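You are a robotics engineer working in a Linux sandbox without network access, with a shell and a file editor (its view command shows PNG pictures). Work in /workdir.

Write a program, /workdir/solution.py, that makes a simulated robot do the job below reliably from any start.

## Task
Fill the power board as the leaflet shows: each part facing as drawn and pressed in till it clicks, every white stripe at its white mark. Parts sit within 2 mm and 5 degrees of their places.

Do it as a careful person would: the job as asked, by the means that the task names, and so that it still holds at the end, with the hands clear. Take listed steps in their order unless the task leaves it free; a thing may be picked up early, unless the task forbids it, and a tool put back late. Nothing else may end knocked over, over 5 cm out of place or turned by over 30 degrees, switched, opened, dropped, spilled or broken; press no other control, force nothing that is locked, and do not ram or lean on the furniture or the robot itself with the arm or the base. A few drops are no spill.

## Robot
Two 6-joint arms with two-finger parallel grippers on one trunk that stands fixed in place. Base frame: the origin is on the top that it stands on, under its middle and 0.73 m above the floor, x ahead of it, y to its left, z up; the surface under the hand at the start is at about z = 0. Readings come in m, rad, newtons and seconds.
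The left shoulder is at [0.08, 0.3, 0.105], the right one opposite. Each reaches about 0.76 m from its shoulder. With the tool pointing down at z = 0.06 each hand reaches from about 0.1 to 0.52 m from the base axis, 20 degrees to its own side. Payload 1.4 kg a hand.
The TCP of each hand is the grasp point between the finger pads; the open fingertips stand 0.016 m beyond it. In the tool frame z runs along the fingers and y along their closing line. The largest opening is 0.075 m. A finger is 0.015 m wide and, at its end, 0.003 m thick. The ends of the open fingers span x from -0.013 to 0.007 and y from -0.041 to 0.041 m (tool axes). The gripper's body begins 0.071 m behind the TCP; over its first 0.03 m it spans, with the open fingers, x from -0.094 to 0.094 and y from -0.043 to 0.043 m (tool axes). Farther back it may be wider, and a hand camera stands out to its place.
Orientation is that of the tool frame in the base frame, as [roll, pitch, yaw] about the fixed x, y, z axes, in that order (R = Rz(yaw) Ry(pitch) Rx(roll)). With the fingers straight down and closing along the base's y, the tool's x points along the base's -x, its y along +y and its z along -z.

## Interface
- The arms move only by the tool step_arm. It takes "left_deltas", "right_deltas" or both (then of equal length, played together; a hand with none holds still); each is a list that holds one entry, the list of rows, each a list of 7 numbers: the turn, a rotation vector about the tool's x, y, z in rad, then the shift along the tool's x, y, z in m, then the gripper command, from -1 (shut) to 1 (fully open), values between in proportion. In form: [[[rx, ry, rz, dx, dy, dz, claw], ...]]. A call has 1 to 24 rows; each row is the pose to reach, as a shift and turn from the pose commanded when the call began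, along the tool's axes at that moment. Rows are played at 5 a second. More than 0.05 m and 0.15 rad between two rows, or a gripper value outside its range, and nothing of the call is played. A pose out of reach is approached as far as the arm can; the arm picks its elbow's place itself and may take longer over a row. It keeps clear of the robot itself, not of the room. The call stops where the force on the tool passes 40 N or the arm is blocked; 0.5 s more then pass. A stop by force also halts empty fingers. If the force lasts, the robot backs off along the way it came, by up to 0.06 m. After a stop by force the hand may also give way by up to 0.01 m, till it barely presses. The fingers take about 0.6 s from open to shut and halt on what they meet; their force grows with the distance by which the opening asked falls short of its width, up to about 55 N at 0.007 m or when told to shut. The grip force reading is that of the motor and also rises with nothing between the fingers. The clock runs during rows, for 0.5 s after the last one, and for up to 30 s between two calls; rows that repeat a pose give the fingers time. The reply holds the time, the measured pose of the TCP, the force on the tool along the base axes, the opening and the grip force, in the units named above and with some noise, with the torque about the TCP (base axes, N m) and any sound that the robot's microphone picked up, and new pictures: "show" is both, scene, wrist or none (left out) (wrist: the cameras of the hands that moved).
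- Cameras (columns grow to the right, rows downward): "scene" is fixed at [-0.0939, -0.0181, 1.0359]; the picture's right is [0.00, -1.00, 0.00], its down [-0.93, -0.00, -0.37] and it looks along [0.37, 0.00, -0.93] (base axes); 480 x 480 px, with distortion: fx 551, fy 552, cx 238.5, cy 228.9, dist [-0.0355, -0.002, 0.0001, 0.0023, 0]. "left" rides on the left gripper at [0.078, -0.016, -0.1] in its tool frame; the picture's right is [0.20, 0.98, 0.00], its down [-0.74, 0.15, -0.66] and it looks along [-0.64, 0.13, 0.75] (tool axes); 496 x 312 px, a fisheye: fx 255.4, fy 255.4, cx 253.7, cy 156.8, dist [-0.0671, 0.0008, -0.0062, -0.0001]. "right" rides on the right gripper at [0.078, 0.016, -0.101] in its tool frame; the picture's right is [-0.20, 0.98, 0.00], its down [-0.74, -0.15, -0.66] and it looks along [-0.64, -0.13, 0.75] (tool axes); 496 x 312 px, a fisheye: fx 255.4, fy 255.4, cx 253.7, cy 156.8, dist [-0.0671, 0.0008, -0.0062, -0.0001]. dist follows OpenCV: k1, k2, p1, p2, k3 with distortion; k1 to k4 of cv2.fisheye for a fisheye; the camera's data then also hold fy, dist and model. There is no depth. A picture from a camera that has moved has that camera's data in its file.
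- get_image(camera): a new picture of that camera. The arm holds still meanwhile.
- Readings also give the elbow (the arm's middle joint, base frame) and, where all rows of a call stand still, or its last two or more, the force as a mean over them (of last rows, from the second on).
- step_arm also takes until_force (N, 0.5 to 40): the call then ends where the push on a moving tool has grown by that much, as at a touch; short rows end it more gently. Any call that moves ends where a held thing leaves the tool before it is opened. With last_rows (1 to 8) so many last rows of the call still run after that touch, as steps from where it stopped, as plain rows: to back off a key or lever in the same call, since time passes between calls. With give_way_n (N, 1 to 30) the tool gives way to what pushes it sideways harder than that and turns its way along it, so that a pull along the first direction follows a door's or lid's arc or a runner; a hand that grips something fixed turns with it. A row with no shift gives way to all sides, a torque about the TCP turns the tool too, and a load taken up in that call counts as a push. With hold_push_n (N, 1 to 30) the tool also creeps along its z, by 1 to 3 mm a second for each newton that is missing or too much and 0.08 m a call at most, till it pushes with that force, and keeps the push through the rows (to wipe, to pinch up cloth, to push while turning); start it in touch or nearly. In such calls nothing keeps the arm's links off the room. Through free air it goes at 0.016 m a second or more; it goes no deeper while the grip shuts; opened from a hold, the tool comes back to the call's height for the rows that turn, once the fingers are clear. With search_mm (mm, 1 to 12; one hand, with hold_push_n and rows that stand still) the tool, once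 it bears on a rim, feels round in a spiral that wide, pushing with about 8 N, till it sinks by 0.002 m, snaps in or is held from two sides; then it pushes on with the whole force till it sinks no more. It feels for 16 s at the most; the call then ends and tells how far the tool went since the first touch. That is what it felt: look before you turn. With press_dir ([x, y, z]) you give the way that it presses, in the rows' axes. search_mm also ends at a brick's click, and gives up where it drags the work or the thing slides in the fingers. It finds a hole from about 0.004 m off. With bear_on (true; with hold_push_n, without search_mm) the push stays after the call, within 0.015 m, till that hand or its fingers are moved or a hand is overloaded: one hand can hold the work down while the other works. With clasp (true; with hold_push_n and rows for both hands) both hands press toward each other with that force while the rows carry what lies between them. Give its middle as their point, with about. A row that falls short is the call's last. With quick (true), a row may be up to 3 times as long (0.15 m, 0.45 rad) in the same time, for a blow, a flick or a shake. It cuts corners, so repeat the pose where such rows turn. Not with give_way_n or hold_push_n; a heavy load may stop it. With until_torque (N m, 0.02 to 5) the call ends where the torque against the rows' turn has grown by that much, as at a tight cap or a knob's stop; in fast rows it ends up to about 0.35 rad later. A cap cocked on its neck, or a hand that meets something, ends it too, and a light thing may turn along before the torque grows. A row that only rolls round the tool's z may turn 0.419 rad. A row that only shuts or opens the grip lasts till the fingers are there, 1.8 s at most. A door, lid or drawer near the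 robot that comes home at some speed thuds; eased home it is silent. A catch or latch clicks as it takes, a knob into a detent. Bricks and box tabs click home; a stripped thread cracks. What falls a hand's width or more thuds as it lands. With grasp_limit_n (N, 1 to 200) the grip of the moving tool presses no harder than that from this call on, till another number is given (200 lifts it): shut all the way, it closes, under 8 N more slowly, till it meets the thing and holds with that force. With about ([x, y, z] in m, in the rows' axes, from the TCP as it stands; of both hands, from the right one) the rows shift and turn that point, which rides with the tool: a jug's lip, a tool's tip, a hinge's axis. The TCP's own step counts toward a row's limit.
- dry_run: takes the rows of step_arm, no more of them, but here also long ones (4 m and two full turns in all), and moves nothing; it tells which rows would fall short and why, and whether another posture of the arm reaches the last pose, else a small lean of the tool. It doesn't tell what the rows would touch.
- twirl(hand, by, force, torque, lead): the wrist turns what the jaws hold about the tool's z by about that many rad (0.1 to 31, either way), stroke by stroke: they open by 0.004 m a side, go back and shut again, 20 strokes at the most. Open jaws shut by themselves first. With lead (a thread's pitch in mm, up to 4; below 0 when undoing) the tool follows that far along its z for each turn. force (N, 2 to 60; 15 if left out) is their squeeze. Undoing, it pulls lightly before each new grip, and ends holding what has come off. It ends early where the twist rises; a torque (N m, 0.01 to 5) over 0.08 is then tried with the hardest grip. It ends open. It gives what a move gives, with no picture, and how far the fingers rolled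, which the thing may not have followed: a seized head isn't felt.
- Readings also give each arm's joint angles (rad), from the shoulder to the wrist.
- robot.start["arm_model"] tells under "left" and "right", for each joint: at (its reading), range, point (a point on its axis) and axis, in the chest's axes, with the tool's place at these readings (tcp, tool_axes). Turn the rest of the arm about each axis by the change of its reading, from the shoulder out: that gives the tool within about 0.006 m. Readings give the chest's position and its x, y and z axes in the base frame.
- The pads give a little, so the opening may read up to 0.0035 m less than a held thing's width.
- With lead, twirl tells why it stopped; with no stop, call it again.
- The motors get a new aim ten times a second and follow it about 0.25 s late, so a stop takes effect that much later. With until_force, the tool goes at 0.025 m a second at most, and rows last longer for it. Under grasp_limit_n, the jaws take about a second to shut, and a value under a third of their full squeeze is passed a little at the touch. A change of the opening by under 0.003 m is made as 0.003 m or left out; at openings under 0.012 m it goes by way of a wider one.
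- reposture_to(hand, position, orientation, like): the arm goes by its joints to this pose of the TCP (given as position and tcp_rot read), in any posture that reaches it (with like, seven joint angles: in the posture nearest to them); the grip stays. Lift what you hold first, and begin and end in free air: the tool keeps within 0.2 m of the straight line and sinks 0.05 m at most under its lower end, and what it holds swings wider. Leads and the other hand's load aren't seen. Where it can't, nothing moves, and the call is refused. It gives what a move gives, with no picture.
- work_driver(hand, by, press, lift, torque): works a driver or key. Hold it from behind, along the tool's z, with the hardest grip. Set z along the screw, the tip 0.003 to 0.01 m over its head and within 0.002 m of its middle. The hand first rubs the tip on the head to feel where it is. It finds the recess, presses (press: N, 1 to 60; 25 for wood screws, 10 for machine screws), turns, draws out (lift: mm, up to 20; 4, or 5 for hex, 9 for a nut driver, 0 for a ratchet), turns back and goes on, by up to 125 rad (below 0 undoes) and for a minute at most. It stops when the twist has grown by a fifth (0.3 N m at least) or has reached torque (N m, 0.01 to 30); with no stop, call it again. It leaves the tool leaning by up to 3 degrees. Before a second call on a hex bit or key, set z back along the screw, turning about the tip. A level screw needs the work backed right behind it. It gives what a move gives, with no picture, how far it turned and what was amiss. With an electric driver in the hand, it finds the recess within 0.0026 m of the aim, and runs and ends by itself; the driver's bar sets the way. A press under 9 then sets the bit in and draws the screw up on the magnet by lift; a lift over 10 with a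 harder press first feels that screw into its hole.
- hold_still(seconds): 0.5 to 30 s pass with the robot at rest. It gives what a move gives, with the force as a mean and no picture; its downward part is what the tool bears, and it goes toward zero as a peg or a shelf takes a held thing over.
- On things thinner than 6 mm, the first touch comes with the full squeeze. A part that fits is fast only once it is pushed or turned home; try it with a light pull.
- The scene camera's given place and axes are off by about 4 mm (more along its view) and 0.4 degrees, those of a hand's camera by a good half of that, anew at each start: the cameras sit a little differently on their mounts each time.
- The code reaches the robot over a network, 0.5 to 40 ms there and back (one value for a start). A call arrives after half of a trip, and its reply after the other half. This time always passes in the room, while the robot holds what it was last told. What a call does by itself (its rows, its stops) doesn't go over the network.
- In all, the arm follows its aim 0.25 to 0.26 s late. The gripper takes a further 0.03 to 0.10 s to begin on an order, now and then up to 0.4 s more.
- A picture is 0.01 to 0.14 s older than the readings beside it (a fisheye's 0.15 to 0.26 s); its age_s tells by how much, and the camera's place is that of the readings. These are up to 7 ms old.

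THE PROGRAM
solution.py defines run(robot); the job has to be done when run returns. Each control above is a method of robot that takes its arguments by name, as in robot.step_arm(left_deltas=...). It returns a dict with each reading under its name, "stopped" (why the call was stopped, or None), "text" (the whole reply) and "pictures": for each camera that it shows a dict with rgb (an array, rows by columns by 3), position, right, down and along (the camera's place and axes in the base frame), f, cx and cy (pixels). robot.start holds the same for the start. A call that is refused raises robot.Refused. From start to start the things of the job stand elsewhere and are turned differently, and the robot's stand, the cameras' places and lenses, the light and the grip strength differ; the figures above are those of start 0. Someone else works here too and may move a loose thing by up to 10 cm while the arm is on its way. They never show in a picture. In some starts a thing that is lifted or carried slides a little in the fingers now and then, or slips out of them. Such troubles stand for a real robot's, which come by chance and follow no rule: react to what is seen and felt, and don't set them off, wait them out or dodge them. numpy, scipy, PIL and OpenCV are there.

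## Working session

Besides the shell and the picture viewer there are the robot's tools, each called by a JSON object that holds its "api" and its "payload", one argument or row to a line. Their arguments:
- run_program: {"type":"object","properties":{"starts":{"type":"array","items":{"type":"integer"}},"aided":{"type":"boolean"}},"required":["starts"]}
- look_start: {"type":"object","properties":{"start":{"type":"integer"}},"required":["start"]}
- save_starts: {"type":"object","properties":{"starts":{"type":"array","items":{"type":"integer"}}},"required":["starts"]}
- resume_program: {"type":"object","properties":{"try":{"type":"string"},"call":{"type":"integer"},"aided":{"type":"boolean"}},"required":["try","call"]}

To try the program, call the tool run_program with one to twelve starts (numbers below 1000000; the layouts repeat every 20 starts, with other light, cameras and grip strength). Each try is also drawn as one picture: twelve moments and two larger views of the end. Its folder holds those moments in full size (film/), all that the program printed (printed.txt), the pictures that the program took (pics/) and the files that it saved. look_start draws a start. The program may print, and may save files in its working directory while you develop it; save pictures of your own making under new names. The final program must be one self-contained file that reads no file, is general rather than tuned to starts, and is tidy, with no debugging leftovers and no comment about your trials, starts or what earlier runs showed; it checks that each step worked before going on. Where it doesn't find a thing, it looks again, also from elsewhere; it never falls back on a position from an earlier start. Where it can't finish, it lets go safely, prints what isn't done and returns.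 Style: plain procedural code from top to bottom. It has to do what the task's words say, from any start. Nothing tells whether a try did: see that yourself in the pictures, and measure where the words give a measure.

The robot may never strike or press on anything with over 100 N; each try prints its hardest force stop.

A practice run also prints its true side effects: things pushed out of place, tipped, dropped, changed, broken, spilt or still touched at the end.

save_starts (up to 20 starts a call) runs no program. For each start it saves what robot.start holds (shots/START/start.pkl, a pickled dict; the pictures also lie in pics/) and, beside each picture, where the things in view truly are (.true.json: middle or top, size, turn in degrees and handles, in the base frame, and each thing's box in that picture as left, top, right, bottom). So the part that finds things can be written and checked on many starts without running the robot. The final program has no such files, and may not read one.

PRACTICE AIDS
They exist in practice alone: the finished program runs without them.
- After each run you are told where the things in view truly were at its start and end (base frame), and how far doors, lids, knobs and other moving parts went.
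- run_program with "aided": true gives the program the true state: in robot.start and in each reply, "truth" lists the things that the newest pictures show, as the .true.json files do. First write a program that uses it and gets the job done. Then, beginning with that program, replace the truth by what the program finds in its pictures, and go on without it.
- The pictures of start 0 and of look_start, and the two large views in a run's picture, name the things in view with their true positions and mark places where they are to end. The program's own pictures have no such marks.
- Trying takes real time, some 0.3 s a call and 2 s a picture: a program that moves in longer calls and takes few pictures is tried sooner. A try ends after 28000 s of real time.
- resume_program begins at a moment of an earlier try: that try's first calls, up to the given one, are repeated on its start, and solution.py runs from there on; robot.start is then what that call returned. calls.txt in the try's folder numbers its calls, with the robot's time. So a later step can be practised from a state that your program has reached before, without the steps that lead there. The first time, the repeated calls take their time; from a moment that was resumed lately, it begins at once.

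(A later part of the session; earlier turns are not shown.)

```bash
cd /workdir && cat src/50_grasps.py src/70_job.py
```

```text
# ---------------------------------------------------------------- choosing grasps

# Where a part can be gripped: the closing axis, the part's width along it, and the middle and half size of the faces (mm).
GRIPS = {
    "fuse": [(0, 10.2, (0, 0, 5), (0, 10, 0)), (1, 38, (0, 0, 5), (3.5, 0, 3.5))],
    "relay": [(0, 16, (0, 0, 11), (0, 14.5, 11)), (1, 29, (0, 0, 11), (8, 0, 11))],
    "terminal block": [(0, 16, (0, 0, 10), (0, 16, 10)), (1, 32, (0, 0, 10), (8, 0, 10))],
    "choke": [(0, 12, (0, 0, 19), (0, 11, 12)), (1, 32, (0, 0, 1.5), (9, 0, 1.5)), (1, 29.2, (0, 0, 18.3), (5, 0, 0))],
    "transformer": [(0, 30, (0, 0, 20.5), (0, 11, 8)), (1, 42, (0, 0, 19), (8, 0, 19))],
    "control card": [(0, 11.6, (-5, 0, 29), (0, 16, 10)), (1, 54, (0, 0, 20), (0, 0, 20)), (2, 40, (0, 0, 20), (0, 26, 0))],
    "rectifier": [(0, 20, (4, 0, 32), (0, 25, 8)), (1, 50, (4, 0, 20), (10, 0, 20))],
    "capacitor": [(1, 35, (0, 0, 25), (0, 0, 24))],
}
PAD = np.array([-3, 0, 8]) * MM
# A fuse is held by its ends and set on its clips, this high over its place; the fingers don't fit any deeper.
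THROAT = 0.0049


def depth_in_pad(points):
    """How far inside the outline of a finger's pad points of the tool's frame lie."""
    x, z = points[..., 0], points[..., 2]
    return np.minimum.reduce([0.016 - z, 0.006 - x, 0.87 * (x + 0.011) - 0.45 * (z - 0.016), z + 0.016, x + 0.02])


def hold_of(faces, T):
    """How firmly pads hold the faces with the tool at T (part's frame): the spread of the points that they surely cover."""
    points = inverse(T)[:, None, :3] @ np.concatenate([faces, np.ones(faces.shape[:-1] + (1,))], -1)[..., None]
    points = points[..., 0][..., [0, 1, 2]]
    weight = np.clip(depth_in_pad(points) / 0.004, 0, 1)
    total = weight.sum(1) + 1e-9
    middle = (weight[..., None] * points).sum(1) / total[:, None]
    spread = np.sqrt((weight * ((points - middle[:, None])[..., [0, 2]] ** 2).sum(-1)).sum(1) / total)
    return spread * np.minimum(np.sort(weight, 1)[:, -2], 1)


def pick_from(options, keep):
    return Record(**{key: value[keep] for key, value in vars(options).items()})


def joined(sets):
    return Record(**{key: np.concatenate([vars(options)[key] for options in sets]) for key in vars(sets[0])})


def gripper_balls(hand, G, openings):
    """The gripper's balls for a stack of tool poses and openings."""
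    shut, wide = hand_balls(hand, 0), hand_balls(hand, 1)
    balls = shut + np.asarray(openings)[:, None, None] * (wide - shut)
    return np.concatenate([balls[..., :3] @ np.swapaxes(G[:, :3, :3], 1, 2) + G[:, None, :3, 3], balls[..., 3:]], -1)


@cache
def grasps_of(kind):
    """Tool poses T in the part's frame at which it can be held, with the width, the faces and the firmness of each."""
    model, sets = model_of(kind), []
    for axis, width, middle, half in GRIPS[kind]:
        middle, half, closing = np.array(middle) * MM, np.array(half) * MM, np.eye(3)[axis]
        counts = np.where(half > 0, 7 if (half > 0).sum() == 2 else 49, 1)
        faces = middle + np.stack(grid(*[np.linspace(-h, h, n) for h, n in zip(half, counts)]), -1)
        spots = middle + np.stack(grid(*[np.linspace(-1, 1, 2 * int(h / 0.0055 + 0.5) + 1) * max(h - 0.002, 0) for h in half]), -1)
        tilt, flip, spot = grid(np.arange(36) * np.pi / 18, (1, -1), np.arange(len(spots)))
        z = turns(axis, tilt) @ -(X if axis == 2 else Z)
        R = frame(z, np.cross(flip[:, None] * closing, z))
        T = pose(R, spots[spot] - R @ (PAD + 0.005 * Z * (kind == "fuse")))
        hold = hold_of(faces, T)
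        balls = gripper_balls("left", T, np.full(len(T), width * MM + 0.003))
        keep = (hold > 0.002) & (block_distances(balls, thing_blocks(model, np.eye(4))).min(1) > 0)
        for spin in pose(turns(2, np.arange(12 if kind == "capacitor" else 1) * np.pi / 12)):
            sets.append(Record(T=spin @ T[keep], width=np.full(keep.sum(), width * MM), hold=hold[keep], cost=np.zeros(keep.sum()),
                               faces=np.broadcast_to(np.float32(carry(spin, faces)), (keep.sum(), 49, 3))))
    return joined(sets)


def likenesses(kind):
    """Poses, in a part's frame, in which it looks and works the same."""
    about = shift([0, 0, 0.005]) @ pose(turns(1, np.arange(36) * np.pi / 18)) @ shift([0, 0, -0.005]) if kind == "fuse" else np.eye(4)[None]
    return np.concatenate([about, about @ pose(turns(2, np.pi))]) if kind in ("fuse", "choke") else about


def posture_cost(q):
    """Grows as the joints near their limits or the elbow straightens."""
    room = np.minimum(q - LIMITS[:, 0], LIMITS[:, 1] - q) - [0, 0, 0.25, 0, 0, 0]
    return (np.clip(1 - room / 0.25, 0, 3) ** 2).sum(-1)


def reachable(hand, G, back, margin=0.05):
    """Which tool poses the arm can take, and also that far back along the tool and that far up."""
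    return np.all([within_limits(joints_for(hand, M), margin) for M in (G, G @ shift(-back * Z), shift(back * Z) @ G)], 0)


def arm_has_room(hand, q, blocks, slack=0):
    """Whether the arm itself is clear of the blocks, and the hand of the arm."""
    arm, tool = arm_balls(hand, q), move_balls(tool_pose(hand, q), rough_balls(hand, 0.05))
    return np.minimum(block_distances(arm[:, 2:], blocks).min(1) - 0.012, self_room(hand, arm, tool) - 0.004) > -0.006 * slack


def weak_cost(hold):
    return np.clip(1 - hold / 0.0045, 0, 1) ** 2 * 8


def shunned(hand, thing, T):
    """A cost for tool poses, in the part's frame, that lie near those which have failed."""
    cost = np.zeros(len(T))
    for failed in (inverse(F) @ T for who, F in thing.failures if who == hand):
        cost += 8 * np.exp((np.trace(failed[:, :3, :3], axis1=1, axis2=2) - 3) / 0.25 - (failed[:, :3, 3] ** 2).sum(1) / 0.02 ** 2)
    return cost


def fittings(hand, thing, place, grasps, slack=0):
    """Those of the grasps with which the hand can press the part into its place, the best first. Slack eases the margins."""
    sets, blocks, target = [], all_blocks(but=thing), place_pose(place)
    if thing.kind == "fuse":
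        grasps, target = pick_from(grasps, grasps.width > 0.03), target @ shift(THROAT * Z)
    for same in likenesses(thing.kind):
        G = target @ same @ grasps.T
        options = pick_from(Record(**vars(grasps) | {"G": G, "same": np.broadcast_to(same, G.shape)}), G[:, 2, 2] < -np.cos(0.56 + 0.12 * slack))
        sets.append(pick_from(options, reachable(hand, options.G, 0.03 - 0.015 * slack, 0.06 - 0.04 * slack)))
    options = joined(sets)
    if len(options.G) == 0:
        return options
    q = joints_for(hand, options.G)
    room = block_distances(gripper_balls(hand, options.G, options.width + 0.005), blocks).min(1)
    under = carry(inverse(options.T), np.array([[0, 0, thing.model.high[2] / 2]]))[:, 0] - PAD
    lever = np.linalg.norm((options.G[:, :2, :3] @ under[..., None])[..., 0], axis=1)
    options.cost = options.cost + (np.arccos(-options.G[:, 2, 2].clip(-1, 1)) / 0.35) ** 2 + posture_cost(q) + weak_cost(options.hold) \
        + (lever / 0.005) ** 2 + 4 * np.clip(1 - room / 0.004, 0, 2) ** 2 + shunned(hand, thing, options.T)
    options = pick_from(options, (room > (-0.003 if thing.kind == "fuse" else 0.0005) - 0.003 * slack) & arm_has_room(hand, q, blocks, slack))
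    return pick_from(options, np.argsort(options.cost))


def pickings(hand, thing, P):
    """The grasps with which the hand can take up the part from the pose P, the best first."""
    grasps, blocks = grasps_of(thing.kind), all_blocks(but=thing)
    G = P @ grasps.T
    grasps = pick_from(grasps, (G[:, 2, 2] < -np.cos(0.85)) & (abs(G[:, 2, 1]) < (0.14 if thing.kind == "capacitor" else 0.5)))
    k, lean = grid(np.arange(len(grasps.T)), np.radians([0, -6, 6, -12, 12, -18, 18]))
    options = pick_from(grasps, k)
    options.lean, options.G = lean, P @ options.T @ shift(PAD) @ pose(turns(0, lean)) @ shift(-PAD)
    options = pick_from(options, reachable(hand, options.G, 0.03))
    if len(options.G) == 0:
        return options
    options.opening = np.minimum(options.width + 0.014, WIDEST)
    for _ in range(2):
        room = block_distances(gripper_balls(hand, options.G, options.opening)[:, :2 * len(FINGER_BALLS)], blocks).min(1)
        back = shift(-np.clip(0.0015 - room, 0, 0.01)[:, None] * Z)
        options.G, options.T = options.G @ back, options.T @ back
    options.hold = hold_of(options.faces, options.T @ shift(-abs(np.sin(options.lean) * options.width / 2)[:, None] * Z))
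    options = pick_from(options, options.hold > 0.0012)
    if len(options.G) == 0:
        return options
    q = joints_for(hand, options.G)
    sweep = [gripper_balls(hand, options.G @ shift(-back * Z), opening) for back, opening in ((0, options.width), (0, options.opening), (0.012, options.opening), (0.025, options.opening))]
    room = block_distances(np.concatenate(sweep, 1), blocks).min(1)
    crowding = np.clip(1 - block_distances(body_balls(hand, q, 0.05)[:, 8:], foot_blocks()).min(1) / 0.035, 0, 1)
    lever = np.linalg.norm((carry(options.G, PAD[None])[:, 0] - carry(P, thing.model.middle))[:, :2], axis=1)
    options.cost = (np.arccos(-options.G[:, 2, 2].clip(-1, 1)) / 0.6) ** 2 + (options.lean * options.width / 0.004) ** 2 + posture_cost(q) \
        + weak_cost(options.hold) + (lever / 0.015) ** 2 + 12 * crowding ** 2 + shunned(hand, thing, options.T)
    options.approach = inverse(P) @ options.G
    options = pick_from(options, (room > 0.0005) & within_limits(q) & arm_has_room(hand, q, blocks))
    return pick_from(options, np.argsort(options.cost))


def varied(options, count):
    """The best of the options that differ from one another."""
    left, kept = np.arange(len(options.T)), []
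    while len(left) and len(kept) < count:
        kept.append(left[0])
        D = inverse(options.T[left[0]]) @ options.T[left] @ shift(PAD)
        left = left[(np.trace(D[:, :3, :3], axis1=1, axis2=2) < 2.93) | (np.linalg.norm(D[:, :3, 3] - PAD, axis=1) > 0.003)]
    return pick_from(options, np.array(kept, int))


def room_between(giver, gives, takes):
    """The room between the two grippers while one takes the part from the other, for each pair of grasps."""
    a = [gripper_balls(giver, gives.T @ shift(-back * Z), gives.width + wider) for back, wider in ((0, 0), (0, 0.008))]
    b = [gripper_balls(OTHER[giver], takes.T @ shift(-back * Z), takes.width + wider) for back, wider in ((0, 0.012), (0, 0))]
    return np.array([np.minimum(ball_distance(a[0][i], b[0]), ball_distance(a[1][i], b[1])) for i in range(len(gives.T))])


def meeting(giver, thing, give, take, blocks):
    """The cost and the part's pose for handing it over with these two tool poses; None where the arms cannot meet."""
    taker, count = OTHER[giver], 12000
    R = Rotation.random(count, random_state=now.chance).as_matrix()
    R = R[((R @ give[:3, 2])[:, 2] < 0.1) & ((R @ take[:3, 2])[:, 2] < 0.1)]
    P = pose(R, now.chance.uniform([0.17, -0.15, 0.11], [0.4, 0.15, 0.24], (len(R), 3)) - R @ thing.model.middle)
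    cost = 15 * P[:, 2, 3] + 5 * abs(P[:, 0, 3] - 0.22)
    for hand, T in ((giver, give), (taker, take), (giver, give @ shift(-0.04 * Z)), (taker, take @ shift(-0.04 * Z))):
        q = joints_for(hand, P @ T)
        keep = within_limits(q, 0.1)
        P, cost = P[keep], (cost + posture_cost(q) / 2 + 0.2 * abs(q[:, 4] - np.pi / 2))[keep]
    for k in np.argsort(cost)[:40]:
        qa, qb = (joints_for(hand, P[k] @ T @ shift(np.array([0, -0.04])[:, None] * Z)) for hand, T in ((giver, give), (taker, take)))
        if min(clearance(giver, qa, blocks, arm_balls(taker, qb[0])).min(), clearance(taker, qb, blocks, arm_balls(giver, qa[0])).min()) > 0.018:
            return cost[k], P[k]
    return None


def pair_costs(room, slack=0):
    return np.where(room > 0.002 - 0.003 * slack, 6 * np.clip(1 - room / 0.008, 0, 2) ** 2, np.inf)


def best_pair(giver, thing, gives, takes, slack=0):
    """The cheapest way of handing the part over from one of the first grasps to one of the second; None where there is none."""
    gives, takes = varied(gives, 30), varied(takes, 50 if len(gives.T) > 1 else 200)
    if len(gives.T) == 0 or len(takes.T) == 0:
        return None
    cost = gives.cost[:, None] + takes.cost + pair_costs(room_between(giver, gives, takes), slack)
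    for _ in range(6):
        i, j = np.unravel_index(cost.argmin(), cost.shape)
        if np.isinf(cost[i, j]):
            break
        met = meeting(giver, thing, gives.T[i], takes.T[j], all_blocks(but=thing))
        if met:
            return Record(cost=cost[i, j] + met[0], grasp=pick_from(gives, i), take=pick_from(takes, j), P=met[1])
        cost[np.ix_(*[np.einsum("nij,ij->n", o.T[:, :3, :3], o.T[k, :3, :3]) > 2.8 for o, k in ((gives, i), (takes, j))])] = np.inf
    return None


def stopovers(hand, thing, takes):
    """Grasps from which the hand can give the part back to one of the other hand's grasps, the best first."""
    grasps, takes = grasps_of(thing.kind), varied(takes, 8)
    firm = np.flatnonzero(grasps.hold > 0.7 * np.median(grasps.hold))
    options = pick_from(grasps, now.chance.permutation(firm)[:300 if len(takes.T) else 0])
    if len(options.T):
        options.cost = weak_cost(options.hold) + shunned(hand, thing, options.T) \
            + (takes.cost[:, None] + pair_costs(room_between(OTHER[hand], takes, options))).min(0)
    return pick_from(options, np.argsort(options.cost))


def way_on(hand, thing, place, grasps, slack=0):
    """The cheapest way to the place from one of this hand's grasps: straight, by the other hand, or there and back. None where there is none."""
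    if len(grasps.T) == 0:
        return None
    direct = fittings(hand, thing, place, grasps, slack)
    ways = [Record(cost=direct.cost[0], grasp=pick_from(direct, 0), take=None)] if len(direct.T) else []
    for fitter, toll, enough in ((OTHER[hand], 3, 8 + 8 * slack), (hand, 8, 16 + 8 * slack)):
        if all(way.cost > enough for way in ways):
            takes = fittings(fitter, thing, place, grasps_of(thing.kind))
            way = best_pair(hand, thing, grasps, stopovers(OTHER[hand], thing, takes) if fitter == hand else takes, slack)
            ways += [Record(**vars(way) | {"cost": way.cost + toll})] if way else []
    return min(ways, key=lambda way: way.cost, default=None)


# ---------------------------------------------------------------- the job

def loose_parts(place):
    return [thing for thing in now.things if thing.kind == PLACES[place][0] and thing.place is None]


def take_stock(place):
    """Finds what has been lost, and makes sure how the parts for this place lie."""
    for attempt in range(4):
        if now.lost:
            lost, now.lost = now.lost, []
            search(4, lost)
        if not loose_parts(place):
            search(12, wide=0.44)
        for thing in loose_parts(place):
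            if thing.clearness is None:
                examine(thing)
        if loose_parts(place) and not now.lost:
            break


def best_pick(place):
    """The hand, the part and the grasp that lead most easily to the place; None where no part can be taken."""
    ways = [(way.cost, hand, thing, way.grasp) for thing in loose_parts(place) for hand in HANDS
            if thing.clearness and (way := way_on(hand, thing, place, pickings(hand, thing, pose_of(thing))))]
    return min(ways, key=lambda way: way[0])[1:] if ways else None


def next_step(place):
    """Brings a part one step nearer to the place: takes it up, hands it over or presses it in."""
    hand = next((hand for hand in HANDS if now.held[hand]), None)
    if hand is None:
        take_stock(place)
        choice = best_pick(place)
        if choice is None:
            for thing in loose_parts(place):
                thing.clearness = None
            return
        hand, thing, grasp = choice
        worked, thing.setbacks = pick(hand, thing, grasp), 0
        if worked is False:
            thing.clearness = None
    else:
        thing = now.held[hand]
        held = Record(T=inverse(thing.pose)[None], width=np.array([width_of(hand)]), hold=np.array([0.005]), cost=np.zeros(1))
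        way = way_on(hand, thing, place, held, slack=1) if thing.setbacks < 5 else None
        if way is None:
            return put_down(hand)
        if way.take is None:
            grasp, worked = way.grasp, insert(hand, thing, place, way.grasp)
        else:
            hand, grasp, worked = OTHER[hand], way.take, hand_over(hand, thing, way)
        thing.setbacks += {True: 0.7, None: 1, False: 2}[worked]
    if worked is False:
        thing.failures.append((hand, grasp.T))


def fill(place):
    """Works at one place till its part has clicked in. Tells whether it has."""
    for _ in range(24):
        try:
            next_step(place)
        except InterruptedError:
            for hand in HANDS:
                grip(hand, width_of(hand) if now.held[hand] else max(width_of(hand), 0.02))
                back_away(hand, Z)
        if any(thing.place == place for thing in now.things):
            return True
    return False


def get_ready():
    """Finds the board, learns how the arms err and finds the things on the bench. Tells whether the work can begin."""
    now.unseen = [UNSEEN]
    for hand in HANDS:
        park(hand)
    if not any(find_board() for _ in range(3)):
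        return False
    for hand in HANDS:
        if not (learn_arm(hand) or learn_arm(hand)):
            return False
        park(hand)
    search(12)
    if any(map(missing, CUES)):
        search(10, wide=0.44)
    return True
```

```bash
cd /workdir && cat src/60_handling.py; cat dev.py; cat solution.py
```

```text
# ---------------------------------------------------------------- handling

def parked(hand):
    return joints_for(hand, pose(turn(0.3 * SIDE[hand] * Z) @ turn(-0.3 * Y) @ np.diag([-1, 1, -1]), [0.3, 0.42 * SIDE[hand], 0.17]))


def park(hand):
    return abs(true_joints(hand) - parked(hand)).max() < 0.06 or travel(hand, parked(hand), rest=1)


def reach(hand, G):
    """Brings the hand to the pose G, and the other arm out of its way."""
    goal, other = joints_for(hand, G), OTHER[hand]
    if not within_limits(goal, 0):
        return False
    if ball_distance(body_balls(hand, goal), body_balls(other, true_joints(other))) < 0.07:
        park(other)
    return travel(hand, goal) or (park(other) and travel(hand, goal)) or (park(hand) and travel(hand, goal))


def pose_over(hand, G, way):
    """A pose some centimetres from G along the way, leant if need be, from which the arm can travel freely."""
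    outward = unit((G[:3, 3] - shoulder(hand)) * [1, 1, 0])
    height, lean = grid(np.arange(0.02, 0.1, 0.01), np.array([0, 0.1, 0.2, 0.3, -0.15]))
    poses = pose(Rotation.from_rotvec(lean[:, None] * np.cross(outward, Z)).as_matrix() @ G[:3, :3], G[:3, 3] + height[:, None] * way)
    q = joints_for(hand, poses)
    worth = np.minimum(clearance(hand, q, all_blocks()), 0.022) - 0.02 * abs(lean) - 0.1 * abs(height - 0.05)
    return poses[np.where(within_limits(q, 0.03), worth, -1).argmax()]


def back_away(hand, way, distance=0.015):
    """Draws the hand straight back a little, and then on into free air."""
    G = true_tool(hand)
    glide(hand, shift(distance * way) @ G, 0.006, 0)
    glide(hand, pose_over(hand, G, way), rest=0)


def steering(view):
    """What takes a pose as a hand's picture has it into the pose to command."""
    return true_tool(view.hand) @ inverse(tool_in(view, view.hand))


def hold(hand, thing, T):
    thing.hand, thing.pose, now.held[hand], now.gripped[hand] = hand, inverse(T), thing, width_of(hand)


def let_go(hand, wider):
    thing, now.held[hand] = now.held[hand], None
    if thing.hand == hand:
        thing.hand, thing.pose, thing.clearness = None, inverse(board_pose()) @ pose_of(thing), None
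    grip(hand, min(now.gripped[hand] + 0.002 + wider, WIDEST))


def close_on(hand, grasp, opening):
    """Shuts the fingers, and opens them again unless they have come to the width of the grasp."""
    if -0.005 < grip(hand, 0) - grasp.width < 0.002:
        return True
    grip(hand, opening)
    return False


def differs(thing, A, B, distance, angle):
    """Whether two poses of a thing lie farther apart than this."""
    return np.linalg.norm(carry(A, thing.model.middle) - carry(B, thing.model.middle)) > distance or np.linalg.norm(gap(A, B)[:3]) > angle


def pick(hand, thing, grasp):
    """Takes the thing up. Gives None where it does not lie as planned, else whether the grasp worked."""
    planned = pose_of(thing)
    park(OTHER[hand])
    grip(hand, grasp.opening)
    if not reach(hand, pose_over(hand, planned @ grasp.approach, unit(Z - grasp.G[:3, 2]))):
        return False
    for back in (0.025, 0.004):
        view = look(hand)
        check_things(view, thing)
        if thing.clearness is None or differs(thing, planned, pose_of(thing), 0.006, 0.15):
            if back < 0.01:
                back_away(hand, -grasp.G[:3, 2])
            return None
        G = steering(view) @ pose_of(thing) @ grasp.approach
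        glide(hand, G @ shift(-back * Z))
        settle(hand, G @ shift(-back * Z), 0.0015)
    glide(hand, G, free=False)
    if not close_on(hand, grasp, grasp.opening):
        back_away(hand, -G[:3, 2])
        return False
    hold(hand, thing, grasp.T)
    back_away(hand, Z)
    hold_look(hand, 1.3)
    return True


def hand_over(giver, thing, way):
    """Passes the thing to the other hand. Gives None where it does not sit as planned, else whether the new grasp worked."""
    taker, planned, opening = OTHER[giver], thing.pose, min(way.take.width + 0.014, WIDEST)
    grip(taker, opening)
    if not (reach(giver, way.P @ inverse(thing.pose)) and travel(taker, joints_for(taker, pose_of(thing) @ way.take.T @ shift(-0.045 * Z)))):
        return False
    hold_look(giver)
    for back in (0.022, 0):
        view = look(taker)
        score, P = refit(view, thing, spread_about(thing.model, pose_of(thing), 0.03, 0.003), True)
        if differs(thing, planned, thing.pose, 0.005, 0.14) or score < 0.1:
            glide(taker, true_tool(taker) @ shift(-0.025 * Z), rest=0)
            return None if score >= 0.1 else False
        G = steering(view) @ P @ way.take.T @ shift(-back * Z)
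        glide(taker, G)
        settle(taker, G, 0.0012)
    if not close_on(taker, way.take, opening):
        glide(taker, true_tool(taker) @ shift(-0.045 * Z), rest=0)
        hold_look(giver, 1.3)
        return False
    hold(taker, thing, way.take.T)
    let_go(giver, 0.009)
    glide(giver, true_tool(giver) @ shift(-0.05 * Z), rest=0)
    glide(taker, true_tool(taker) @ shift(-0.03 * Z))
    hold_look(taker)
    return True


def put_down(hand):
    """Lays the held thing on the freest piece of bench that the hand can reach."""
    thing, blocks = now.held[hand], all_blocks()
    x, y, lean, roll = grid(np.arange(0.16, 0.45, 0.03), SIDE[hand] * np.arange(0, 0.36, 0.03), np.array([-0.4, 0, 0.4]), np.arange(-2, 3) * 0.7)
    R = turns(2, np.arctan2(y - shoulder(hand)[1], x - shoulder(hand)[0]) + roll) @ turns(1, lean) @ np.diag([-1, 1, -1])
    low = np.r_[carry(thing.pose, thing.model.corners), hand_balls(hand, width_of(hand))[:, :3] + 0.002 * Z]
    G = pose(R, np.stack([x, y, 0.001 - (R[:, 2] @ low.T).min(1)], -1))
    G = G[reachable(hand, G, 0.03, 0.1)]
    room = np.minimum(clearance(hand, joints_for(hand, G), blocks[1:]), 0.04) - 0.5 * carry(G @ thing.pose, thing.model.middle[None])[:, 0, 2]
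    for k in np.argsort(-room)[:4]:
        if reach(hand, pose_over(hand, G[k], Z)):
            glide(hand, G[k], 0.008, free=False)
            break
    let_go(hand, 0.014)
    back_away(hand, Z)


# ---------------------------------------------------------------- pressing parts home

def seat_of(kind):
    """The height over its place at which a part stands when it misses, its play along x and y, and its pins' reach."""
    reach = {"fuse": 15, "control card": 27, "capacitor": 5, "rectifier": 19, "transformer": 17}.get(kind, 10)
    return np.array([*{"fuse": (7, 2.5, 1), "control card": (7.4, 0.9, 1)}.get(kind, (4.7, 1.1, 1.1)), reach]) * MM


def back_off(hand, G, point):
    """A small change of every joint that lifts the point by 4 mm and otherwise only turns the tool about it."""
    twists = now.chance.normal(size=(1500, 3)) * 0.023
    steps = np.linalg.solve(jacobian(hand, joints_for(hand, G), shift(point)), np.c_[twists, np.tile(0.004 * Z, (len(twists), 1))].T).T
    stirred = np.minimum(abs(steps) / [0.011, 0.018, 0.018, 0.018, 0.018, 0.018], 1).min(1)
    return steps[(stirred - 6 * np.linalg.norm(twists, axis=1) - (steps[:, 1] > 0) - 1.0 * ~within_limits(joints_for(hand, G) + steps, 0.015)).argmax()]


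def peck(hand, G, point, step):
    """Sets the tool down lightly at the pose G. Each joint comes in from the same side every time, so friction errs alike."""
    q, way = joints_for(hand, G), -np.sign(step)
    ahead, back = (leads(hand, q, sign * way) + sign * way * BACKLASH for sign in (1, -1))
    up = np.eye(6)[1] * -0.003 / np.hypot(*(point - shoulder(hand))[:2])
    hover = q - joint_errors(hand, q) + up + ahead
    rows = [hover - ahead + step + back] * 2 + [*np.linspace(hover + step, hover, 4), hover, hover, *[hover - k * up for k in (1, 2, 3.2, 3.2)]]
    return play({hand: np.clip(rows, LIMITS[:, 0] + 0.003, LIMITS[:, 1] - 0.003)})


def sight_errors(thing, view):
    """Draws of how far (x, y, z, heading) a held part may truly be from where its hand's camera sees it."""
    ray = unit(carry(pose_in(view, thing), thing.model.middle) - view.camera[:3, 3])
    across = 0.00035 if view.marks >= 6 else 0.0007
    draws = now.chance.normal(size=(2000, 4)) * [across, across, across, 0.04 if thing.kind == "capacitor" else 0.008]
    draws[:, :3] += 0.001 * now.chance.normal(size=(2000, 1)) * ray
    return draws * np.where(np.arange(2000) % 5 == 0, 2.5, 1)[:, None]


def best_aim(kind, errors, misses):
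    """Where to set the part down next (x, y, z, heading), given where it has come to stand without entering."""
    touch, play_x, play_y, arm = seat_of(kind)

    def astray(v):
        return np.hypot(v[..., 0] / play_x, v[..., 1] / play_y) + abs(v[..., 3]) * arm / play_x

    weights = np.ones(len(errors))
    for miss in misses:
        weights *= 1 - 0.8 / (1 + astray(miss + errors) ** 8)
    if misses and kind != "fuse":
        weights *= np.exp(-0.5 * ((np.median([miss[2] for miss in misses]) + errors[:, 2] - touch) / 0.0003) ** 2) + 0.01
    weights /= weights.sum()
    aims = -np.r_[[weights @ errors], errors[now.chance.choice(len(errors), 100, p=weights)]]
    return aims[(np.exp(-0.5 * (astray(aims[:, None] + errors) / 1.2) ** 2) @ weights).argmax()]


def offset_from(place, hand):
    """How far (x, y, z, heading) a new picture shows the held part from its place."""
    return gap(place_pose(place), pose_in(hold_look(hand, 0.5), now.held[hand]))[[3, 4, 5, 2]]


def press(hand, point, stands=lambda: False):
    """Pushes ever harder at the point till the part clicks, unless it proves under a mild push to stand on its pins. Tells whether it clicked."""
    clicks, height = now.clicks, true_tool(hand)[2, 3]
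    for force in (7, 12, 17, 22, 26, 30, 34):
        if push(hand, point, -force * Z, 3) or now.clicks > clicks or height - true_tool(hand)[2, 3] > 0.018 or (force == 12 and stands()):
            break
    push(hand, point, 0 * Z, 3)
    return now.clicks > clicks


def press_on_top(hand, thing):
    """Lets go of the fuse on its clips and pushes it home with the shut fingertips. Tells whether it clicked."""
    let_go(hand, 0.006)
    glide(hand, shift(0.016 * Z) @ true_tool(hand), 0.006, 0)
    grip(hand, 0)
    view = look(hand)
    score, P = refit(view, thing, spread_about(thing.model, pose_of(thing), 0.03, 0.002))
    R, top = true_tool(hand)[:3, :3], carry(steering(view) @ P, thing.model.middle) + 0.005 * Z
    G = pose(R, top - R @ (PAD + 0.008 * Z))
    if score < 0.2:
        return False
    glide(hand, shift(0.004 * Z) @ G)
    settle(hand, shift(0.004 * Z) @ G, 0.0015)
    glide(hand, shift(-0.002 * Z) @ G, 0.004, free=False)
    return press(hand, top)


def insert(hand, thing, place, grasp):
    """Tries the held part on its place till it enters, and presses it home. Gives None where it has slid too far, else whether it clicked."""
    touch, play_x, play_y = seat_of(thing.kind)[:3]
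    thing.pose = thing.pose @ inverse(grasp.same)
    planned, over = thing.pose, shift((touch + 0.008) * Z) @ place_pose(place)
    park(OTHER[hand])
    if not reach(hand, pose_over(hand, over @ inverse(thing.pose), Z)):
        return False
    view = hold_look(hand)
    if differs(thing, planned, thing.pose, 0.004, 0.15):
        return None
    glide(hand, steering(view) @ over @ inverse(thing.pose))
    view, clicks = hold_look(hand, 0.5), now.clicks
    steer, errors, misses, bias = steering(view), sight_errors(thing, view), [], np.zeros(4)
    step = back_off(hand, true_tool(hand), pose_of(thing)[:3, 3])
    for tries in range(1, 13):
        aim = best_aim(thing.kind, errors, misses)
        P = steer @ place_pose(place) @ pose(turn((aim - bias)[3] * Z), (aim - bias)[:3] + (THROAT if thing.kind == "fuse" else touch) * Z)
        if not within_limits(joints_for(hand, P @ inverse(thing.pose)), 0) or peck(hand, P @ inverse(thing.pose), P[:3, 3], step):
            break
        landed = offset_from(place, hand)
        if thing.kind == "fuse":
            if abs(landed[0]) < play_x and abs(landed[1]) < play_y and landed[2] < touch + 0.001 and now.clicks == clicks:
                press_on_top(hand, thing)
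                break
        elif now.clicks == clicks and np.hypot(*(landed - aim)[:2]) < 0.004:
            press(hand, pose_of(thing)[:3, 3], lambda: offset_from(place, hand)[2] > landed[2] - 0.0009)
        if now.clicks > clicks:
            break
        misses.append(landed)
        bias += np.clip(landed - aim, [-0.003, -0.003, 0, -0.05], [0.003, 0.003, 0, 0.05]) * max(0.9 / tries, 0.35)
        glide(hand, shift(max(touch + aim[2] + 0.005 - landed[2], 0.003) * Z) @ true_tool(hand), 0.004, 0)
    if now.clicks > clicks:
        if thing.hand:
            let_go(hand, 0.007)
        thing.place, thing.pose = place, inverse(board_pose()) @ place_pose(place)
    back_away(hand, Z)
    return now.clicks > clicks
from lib import *
import lib,pickle,time,os,inspect,traceback,resource
np.set_printoptions(precision=4,suppress=True,linewidth=200)
LIVE='runs' in os.getcwd() or 'x_start' in os.getcwd()
TRACE=open('trace.txt','w') if LIVE else None
def trace(*a):
    if TRACE: print(*[str(x).replace(', ',',') for x in a],file=TRACE,flush=True)
def mm(v,d=1): return (np.asarray(v)*1000).round(d).tolist() if d else (np.asarray(v)*1000).round().astype(int).tolist()
def deg(v): return np.degrees(v).round(1).tolist()
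def dump(name,d):
    if LIVE:
        with open(name,'ab') as f: pickle.dump(d,f)
def loads(path):
    out=[]
    with open(path,'rb') as f:
        while f.peek(1): out.append(pickle.load(f))
    return out
def said(r): return [l for l in r['text'].split('\n') if l and not l.startswith(('t:','left_','right_','chest','left joints','right joints'))]
KIND={'striped capacitor':'capacitor','board relay':'relay','ring choke':'choke','finned rectifier':'rectifier','board transformer':'transformer','terminal block':'terminal block','cartridge fuse':'fuse','control card':'control card','pink parts pad':'pink pad','grey parts pad':'grey pad'}
def true_pose(t):
    k=KIND[t['name']]; m=model_of(k)
    R=turn(np.radians(t['yaw'])*Z)@turn(np.radians(t['tilt'])*X)@turn((0 if k=='capacitor' else np.pi/2)*Z)
    if k=='fuse': R=turn(np.radians(t['yaw']+90)*Z)
    if 'pad' in k: return pose(R,[*t['centre'][:2],0])
    return pose(R,np.array(t['centre'])-R@m.middle)
def true_board(T):
    tr={x['name']:x for x in T}
    c=np.array(tr['gas nozzle']['centre'])-[.01,.4,0] if 'gas nozzle' in tr else np.array(tr['fan housing']['centre'])-[.01,-.405,0]
    return shift([c[0],c[1],BOARD_TOP])
def true_things(T,B=None):
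    B=true_board(T) if B is None else B
    return [new_thing(KIND[t['name']],board_pose()@inverse(B)@true_pose(t)) for t in T if t['name'] in KIND]
def off(thing,place,P=None):
    P=pose_of(thing) if P is None else P
    g=min((gap(place_pose(place)@s,P) for s in likenesses(thing.kind)),key=lambda g:np.linalg.norm(g[:3]))
    return f"t{deg(g[:3])} s{mm(P[:3,3]-place_pose(place)[:3,3])}"
def wrap(name):
    def deco(f):
        old=getattr(lib,name); new=lambda *a,**k: f(old,*a,**k); setattr(lib,name,new); globals()[name]=new
    return deco
STATE=Record(truth=[],pic=-1,log=[],pecks=0,known={},limit=1e9)
class Overtime(Exception): pass
def callers(n=2): return '/'.join([f.function for f in inspect.stack(0)[2:] if f.function not in('<lambda>','_','deco')][:n])
@wrap('play')
def _(old,aims,opening=None,**o):
    try: t='slip'; t=old(aims,opening,**o); return t
    finally:
        r=now.reading
        trace('   ',r['t'],callers(2),t or '',said(r) or '',*[f"{h[0]} p{mm(true_tool(h)[:3,3])} e{mm(now.aim[h]-read_joints(h),0)} f{r[h+'_ft_force']} w{r[h+'_width']*1000:.1f}" for h in aims])
def compact(v):
    return dict(rgb=v.rgb.astype(np.uint8),lens=v.lens,camera=v.camera,hand=v.hand,marks=v.marks,board=board_pose(),balls=v.balls,t=now.reading['t'],q=getattr(v,'q',None),
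                tool=tool_in(v,v.hand) if v.hand!='scene' else None,truth=STATE.truth,errors=now.errors,things=[(t.kind,pose_in(v,t),t.hand,t.place) for t in now.things])
@wrap('look')
def _(old,name):
    r=now.robot.get_image(camera=name); STATE.truth=r.get('truth',[]); STATE.known.update({(t['name'],tuple(np.round(t['centre'],2))):t for t in STATE.truth}); v=make_view(name,r['pictures'][name]); STATE.pic+=1; v.n=STATE.pic
    dump('views.pkl',compact(v)|dict(tag=callers(2))); trace(f'  view#{v.n} {name} m{v.marks}',callers(2),*(['SNAP'] if 'snap' in r.get('text','') else [])); return v
FITS=[0]
def truth_near(view,thing,P):
    c=carry(P,thing.model.middle); T=[t for t in STATE.truth if KIND.get(t['name'])==thing.kind]
    if not T or not hasattr(STATE,'B'): return ''
    t=min(T,key=lambda t:np.linalg.norm(t['centre']-c)); return f"true{mm(carry(board_pose()@inverse(STATE.B),np.array(t['centre']))-c,0)}y{t['yaw']:.0f}t{t['tilt']:.0f}"
@wrap('refit')
def _(old,view,thing,spread,flip=False):
    start=pose_in(view,thing); score,P=old(view,thing,spread,flip); tag=callers(2)
    dump('fits.pkl',dict(n=getattr(view,'n',-1),kind=thing.kind,start=start,P=P,score=score,tag=tag,spread=spread))
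    g=gap(start,P); o=np.sort(thing.odds); second=(thing.odds.round(2).tolist() if len(o)==4 else np.round([thing.odds[3:34].max(),thing.odds[36:].max()],2).tolist() if len(o)>4 else '') if flip else ''
    trace(f"  fit#{FITS[0]} {thing.kind[:5]} s{score:.2f} t{deg(g[:3])} d{mm(carry(P,thing.model.middle)-carry(start,thing.model.middle))}",second,truth_near(view,thing,P)); FITS[0]+=1
    return score,P
def say_miss(hand,G): g=gap(true_tool(hand),G); return f"{deg(g[:3])}{mm(g[3:])}"
@wrap('settle')
def _(old,hand,G,*a,**k):
    m=say_miss(hand,G); r=old(hand,G,*a,**k); trace('  settle',m,'->',say_miss(hand,G)); return r
def step(name,letter):
    @wrap(name)
    def _(old,hand,*a):
        trace(name.upper(),hand,a[0].kind if a else '',now.reading['t']); STATE.pecks=0; r='slip'
        try: r=old(hand,*a); return r
        finally:
            STATE.log.append(letter+hand[0]+{True:'',False:'!',None:'?','slip':'SLIP'}[r]+(str(STATE.pecks) if STATE.pecks else '')); trace('=>',STATE.log[-1])
for n,l in (('pick','P'),('hand_over','H'),('insert','I'),('put_down','D')): step(n,l)
@wrap('peck')
def _(old,*a): STATE.pecks+=1; return old(*a)
@wrap('best_aim')
def _(old,*a): r=old(*a); trace(' aim',mm(r)); return r
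@wrap('offset_from')
def _(old,place,hand): r=old(place,hand); trace(' landed' if 'press' not in callers(1) else ' pressed',mm(r),'tilt',mm(gap(place_pose(place),pose_of(now.held[hand]))[:2],0)); return r
def judge(thing):
    T=[t for t in STATE.known.values() if KIND.get(t['name'])==thing.kind]; P=pose_of(thing); F=board_pose()@inverse(STATE.B)
    if not T: return 9,9
    t=min(T,key=lambda t:np.linalg.norm(carry(F,np.array(t['centre']))-middle_of(thing))); d=np.linalg.norm((carry(F,np.array(t['centre']))-middle_of(thing))[:3 if thing.kind in GRIPS else 2]); Q=F@true_pose(t); k=thing.kind
    S=likenesses(k) if k in GRIPS else pose(turns(2,np.array([0,np.pi])))
    return d,abs(min(np.linalg.norm(gap(Q@s,P)[:3]) for s in S) if k not in('fuse','capacitor') else np.arccos(min(abs(P[:3,1]@Q[:3,1]),1)) if k=='fuse' else np.arccos(P[2,2].clip(-1,1))-np.radians(t['tilt']))
@wrap('examine')
def _(old,thing):
    trace('EXAMINE',thing.kind,now.reading['t'],mm(middle_of(thing),0)); STATE.known={}; old(thing); d,a=judge(thing)
    s=f"E{thing.clearness or 0:.1f}"+(f"({d*1000:.0f}/{np.degrees(a):.0f})" if (d>.005 or a>.12) and d<1 else ''); STATE.log.append(s); trace('=>',s,mm(middle_of(thing),0),thing.odds[:4].round(1))
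    dump('fits.pkl',dict(n=STATE.pic,kind=thing.kind,start=pose_of(thing),P=pose_of(thing),score=thing.clearness or 0,tag='examine')); trace(f'  fit#{FITS[0]} examine'); FITS[0]+=1
@wrap('search')
def _(old,*a,**k):
    trace('SEARCH',a,now.reading['t']); STATE.known={}; before=list(now.things); old(*a,**k); new=[t for t in now.things if not any(t is b for b in before)]
    s=f"S{a[0]}+{len(new)}"+''.join(f"({t.kind[:3]}{d*1000:.0f}/{np.degrees(an):.0f})" for t in new for d,an in [judge(t)] if d>.012)+''.join('-'+k[:3] for k in CUES if missing(k)); STATE.log.append(s); trace('=>',s)
@wrap('press_on_top')
def _(old,*a): STATE.log.append('top'); trace(' TOP'); return old(*a)
@wrap('push')
def _(old,hand,point,force,rows=5):
    c=now.clicks; r=old(hand,point,force,rows)
    if now.clicks>c: STATE.log.append(f'{-force[2]:.0f}N')
    return r
@wrap('lose')
def _(old,thing): trace('LOSE',thing.kind); STATE.log.append('lose-'+thing.kind[:3]); old(thing)
@wrap('way_on')
def _(old,hand,thing,place,grasps,slack=0):
    w=old(hand,thing,place,grasps,slack); trace(' way',hand,len(grasps.T),w and f"{w.cost:.1f} {'direct' if w.take is None else 'over' if hasattr(w.take,'same') else 'twice'} w{w.grasp.width*1000:.0f} hold{w.grasp.hold*1000:.1f}"+(f" take w{w.take.width*1000:.0f} hold{w.take.hold*1000:.1f}" if w.take else '')); return w
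@wrap('fill')
def _(old,place):
    trace('FILL',place,PLACES[place][0]); STATE.log=[]; t=now.reading['t']; r=False
    try: r=old(place); return r
    finally: print(place,PLACES[place][0][:3],*STATE.log,f"{now.reading['t']-t:.0f}s",'' if r else 'FAILED',flush=True)
@wrap('next_step')
def _(old,place):
    if now.reading['t']>STATE.limit: raise Overtime
    return old(place)
def usage(): print(f"t{now.reading['t']:.0f} cpu{time.process_time():.0f} mem{resource.getrusage(0).ru_maxrss//1024}")
import sys; sys.path.insert(0,'/workdir')
from dev import *
START=int(os.getcwd().split('start')[-1])
ORDER={0:[0,7,8,9,10],1:[1,2,4,11,7],2:[0,5,6,8,9]}[START//20%3]
def run(robot):
  try:
    begin(robot); STATE.B=true_board(robot.start['truth'])
    print(get_ready(),*STATE.log,mm(now.errors[:3]-STATE.B[:3,3]),now.reading['t'])
    for place in ORDER:
        if now.reading['t']>900: break
        STATE.limit=now.reading['t']+220
        try: ok=fill(place)
        except Overtime: ok=False
        for h in HANDS:
            if now.held[h]: put_down(h)
    for h in HANDS: park(h)
  except Exception: print(traceback.format_exc()[-900:])
  usage()
```

```bash
cd /workdir && cat tr.sh pk.py fv.py inerr.py; for s in 0 4 5 21 26 27 48 50; do echo "== $s"; grep -v "^\s*$" runs/019_start$s/printed.txt | cut -c1-220 | head -12; done
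```

```text
#!/bin/bash
# tr.sh RUN_START 'from-pattern' nth lines [width]
f=/workdir/runs/${1/_/_start}/trace.txt; n=$(grep -n "$2" $f | sed -n "${3}p" | cut -d: -f1)
tail -n +$n $f | head -$4 | sed -E "s/the commanded pose is now the measured one//; s/ +/ /g; s/follow\///; s/hold_look/hl/" | cut -c1-${5:-150}
# python pk.py RUN_START nth... : landings of the nth insertions
import sys,re
L=open('/workdir/runs/'+sys.argv[1].replace('_','_start')+'/trace.txt').read().split('\nINSERT')[1:]
for n in sys.argv[2:]:
    t=L[int(n)].split('\n=>')[0].split('\n'); out=[]; truth=''; aim=''; fits=re.findall(r'fit#(\d+)','\n'.join(t))
    for l in t:
        if l.startswith(' landed'): v=eval(l.split()[1]); out.append(f"{v[0]},{v[1]},{v[2]},{v[3]:.0f}"); tilt=l.split()[-1]
        elif l.startswith(' pressed'): v=eval(l.split()[1]); out[-1]+=f">{v[2]}"
        elif l.startswith(' aim'): aim=l
        elif 'true[' in l: truth=l
    print(n,t[0],f'fits {fits[0]}-{fits[-1]}' if fits else '',' '.join(out[:22]),aim,tilt if out else '',truth.split(None,1)[1] if truth else '')
# python fv.py RUN_START [full] i j-k ...  : crops of logged fits;  vN = whole view N
from lib import *
import pickle,sys,show,glob
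def loads(path,keep=None):
    out=[]
    with open(path,'rb') as f:
        while f.peek(1):
            d=pickle.load(f); out.append(d if keep is None or len(out) in keep else None)
            if keep is not None and len(out)>max(keep): break
    return out
def crop(v,f,size=300,full=False,dots=True):
    m=model_of(f['kind']); C=inverse(v['camera'])
    px=project(v['lens'],carry(C@f['P'],m.corners)); c=(px.min(0)+px.max(0))/2; h=max(np.ptp(px,axis=0).max()/2*1.5,30)
    if full: h=110
    k=size/(2*h); M=np.array([[-k,0,k*(c[0]+h)],[0,-k,k*(c[1]+h)]])
    im=cv2.warpAffine(v['rgb'],M,(size,size),flags=cv2.INTER_CUBIC); im=(255*(im/255)**.75).astype(np.uint8)
    sh=showing_edges(m,inverse(C@f['P'])[:3,3])
    for q in project(v['lens'],carry(C@f['P'],m.edge[sh]))@M[:,:2].T+M[:,2]:
        if dots: cv2.circle(im,np.round(q).clip(-9,999).astype(int),1,(255,0,255),-1)
    return im
if __name__=='__main__':
    ims=[]; full=False; dots=True; size=240
    for a in sys.argv[1:]:
        if a=='full': full=True; size=400
        elif a=='big': size=400
        elif a=='bare': dots=not dots
        elif '_' in a: d='runs/'+a.replace('_','_start'); F=loads(d+'/fits.pkl')
        elif a[0]=='v': ims.append(loads(d+'/views.pkl',[int(a[1:])])[-1]['rgb'][::-1,::-1]); size=400
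        else:
            I=[i for i in (range(int(a.split('-')[0]),int(a.split('-')[1])+1) if '-' in a else [int(a)]) if i<len(F)]; V=loads(d+'/views.pkl',[F[i]['n'] for i in I])
            for i in I:
                im=crop(V[F[i]['n']],F[i],size,full,dots); cv2.putText(im,f"{i} {F[i]['tag'][-14:]} {F[i]['score']:.2f}",(2,12),0,.42,(255,255,0)); ims.append(im)
    show.sheet(ims,3 if size>300 else 5,'a')
# python inerr.py RUN : in-hand errors (truth - estimate) at the 2nd picture of each insertion
import sys,re,glob,collections
R=collections.defaultdict(list)
for f in sorted(glob.glob(f'/workdir/runs/{sys.argv[1]}_start*/trace.txt')):
    for t in open(f).read().split('\nINSERT')[1:]:
        t=t.split('\n=>'); res=t[1].split()[0] if len(t)>1 else ''; t=t[0]; h=t.split('\n')[0].split()
        m=re.findall(r'fit#(\d+) \S+ s(\S+) .*true(\[.*?\])y(\S+)t(\S+)',t)
        if len(m)>2: R[h[1][:4]].append(f"{f.split('start')[1].split('/')[0]}#{m[1][0]} {res} {m[2][2]}")
for k,v in R.items(): print(k,' | '.join(v))
== 0
True S12+14 [-1.8, 2.2, 0.1] 104.6
0 fus E0.9 E0.9 Pl top 12N Il1 85s 
7 con E1.1 Pr? E1.2 Pr? E1.1 Pr? E1.1 Pr? E1.1 Pr? E1.2 Pr? E1.3 Pr? E1.2 Pl Hl 7N Ir2 171s 
8 rec E0.8(2/7) Pr Hr? Hr Il!4 12N Il6 192s 
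9 cap E1.2 E1.3 E1.5 Pl lose-cap HlSLIP S4+1 E1.3 Pl? Pl Hl 12N Ir1 185s 
10 cap Pl? Pl? Pl lose-cap HlSLIP S4+1 E1.2 Pl? Pl? Pl? Pl Hl? Hl Hr 22N Il1 227s 
t967 cpu153 mem331
== 4
True S12+14 [-0.1, -0.6, 0.0] 118.6
0 fus E1.0 E0.9 Pl top 12N Il1 81s 
7 con E1.1 Pl Hl Ir!12 Ir!12 297s FAILED
8 rec E0.9 Pr Hr? Hr? Hr? Hr? Hr 22N Il2 130s 
9 cap E1.3 E1.3 E1.4 Pr? Pr Hr 17N Il1 119s 
10 cap Pl Hl 17N Ir2 77s 
t836 cpu104 mem413
== 5
True S12+14 [1.6, 1.8, -0.1] 111.0
0 fus E0.9 E1.0 Pl top 12N Il4 91s 
7 con E0.9 Pr Hr 30N Il2 83s 
8 rec E0.9 Pr Hr 17N Il3 94s 
9 cap E1.4 E1.4 E1.2 Pl Hl 12N Ir3 122s 
10 cap Pl? Pl Hl Hr Hl Ir!12 257s FAILED
t772 cpu98 mem381
== 21
True S12+13(fus294/53)-rec S10+1 [0.5, -0.4, -0.0] 181.1
1 fus E1.1 lose-fus E0.0(294/53) S4+0-fus Pr top 12N Ir2 91s 
2 rel E1.1 E1.0 Pr Hr 12N Il2 83s 
4 ter E1.2(3/8) Pr Hr Hl! Hl 17N Ir1 116s 
11 cap E1.3(3/8) E1.4 E1.2 Pl Hl 17N Ir2 122s 
7 con E1.4 Pr Hr Hl 12N Ir2 104s 
t699 cpu84 mem255
== 26
True S12+14 [-0.1, 1.7, -0.0] 103.8
1 fus E0.9 E1.1 Pr top 12N Ir2 91s 
2 rel E1.1 E1.2 Pr Hr 17N Il1 85s 
4 ter E1.0 Pr Hr 7N Il1 71s 
11 cap E1.4 E1.1 E1.2 Pr Hr 22N Il3 117s 
7 con E1.2 Pr Hr Il!12 Il!4 Il!12 330s FAILED
t812 cpu84 mem277
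== 27
True S12+14 [1.0, 2.3, -0.0] 115.2
1 fus E1.0 E0.9 Pr top 12N Ir2 86s 
2 rel E1.1 E1.1 Pl Hl 17N Ir1 80s 
4 ter E1.0 Pr Hr Il? Hl? Il!12 Hl Dr? E1.0 Pl Hl 229s FAILED
11 cap E1.2 E1.4 E1.2 Pl Hl 17N Ir2 114s 
7 con E1.0 Pr Hr Hl! Hl? Hl! Dl? E1.1(9/180) E1.1(8/180) E1.0(7/180) Pl lose-con HlSLIP S4+1 E0.9(7/180) E1.2(8/179) Pl! 242s FAILED
t882 cpu96 mem406
== 48
True S12+14 [0.1, 0.7, 0.0] 105.2
0 fus E1.0 E0.7 Pr top 12N Ir1 85s 
5 cho E0.9 Pl Hl 12N Ir3 85s 
6 tra E1.2 Pr Hr 17N Il1 87s 
8 rec E1.0 Pl Hl Ir? 17N Ir6 133s 
9 cap E1.4 E1.1 E1.2 Pr Hr 17N Il1 100s 
t598 cpu75 mem435
== 50
True S12+14(pin21/0) [1.1, 2.8, -0.0] 115.2
0 fus E1.1 E0.9 Pr top 12N Ir1 91s 
5 cho E1.0 Pr Hr 12N Il11 155s 
6 tra E1.1 Pr? E1.0 Pr? Pr Hr 17N Il1 109s 
8 rec E0.8 Pr Hr 17N Il2 82s 
9 cap E1.2 E1.2 E1.3 Pl? Pl Hl 12N Ir1 118s 
t674 cpu80 mem257
```

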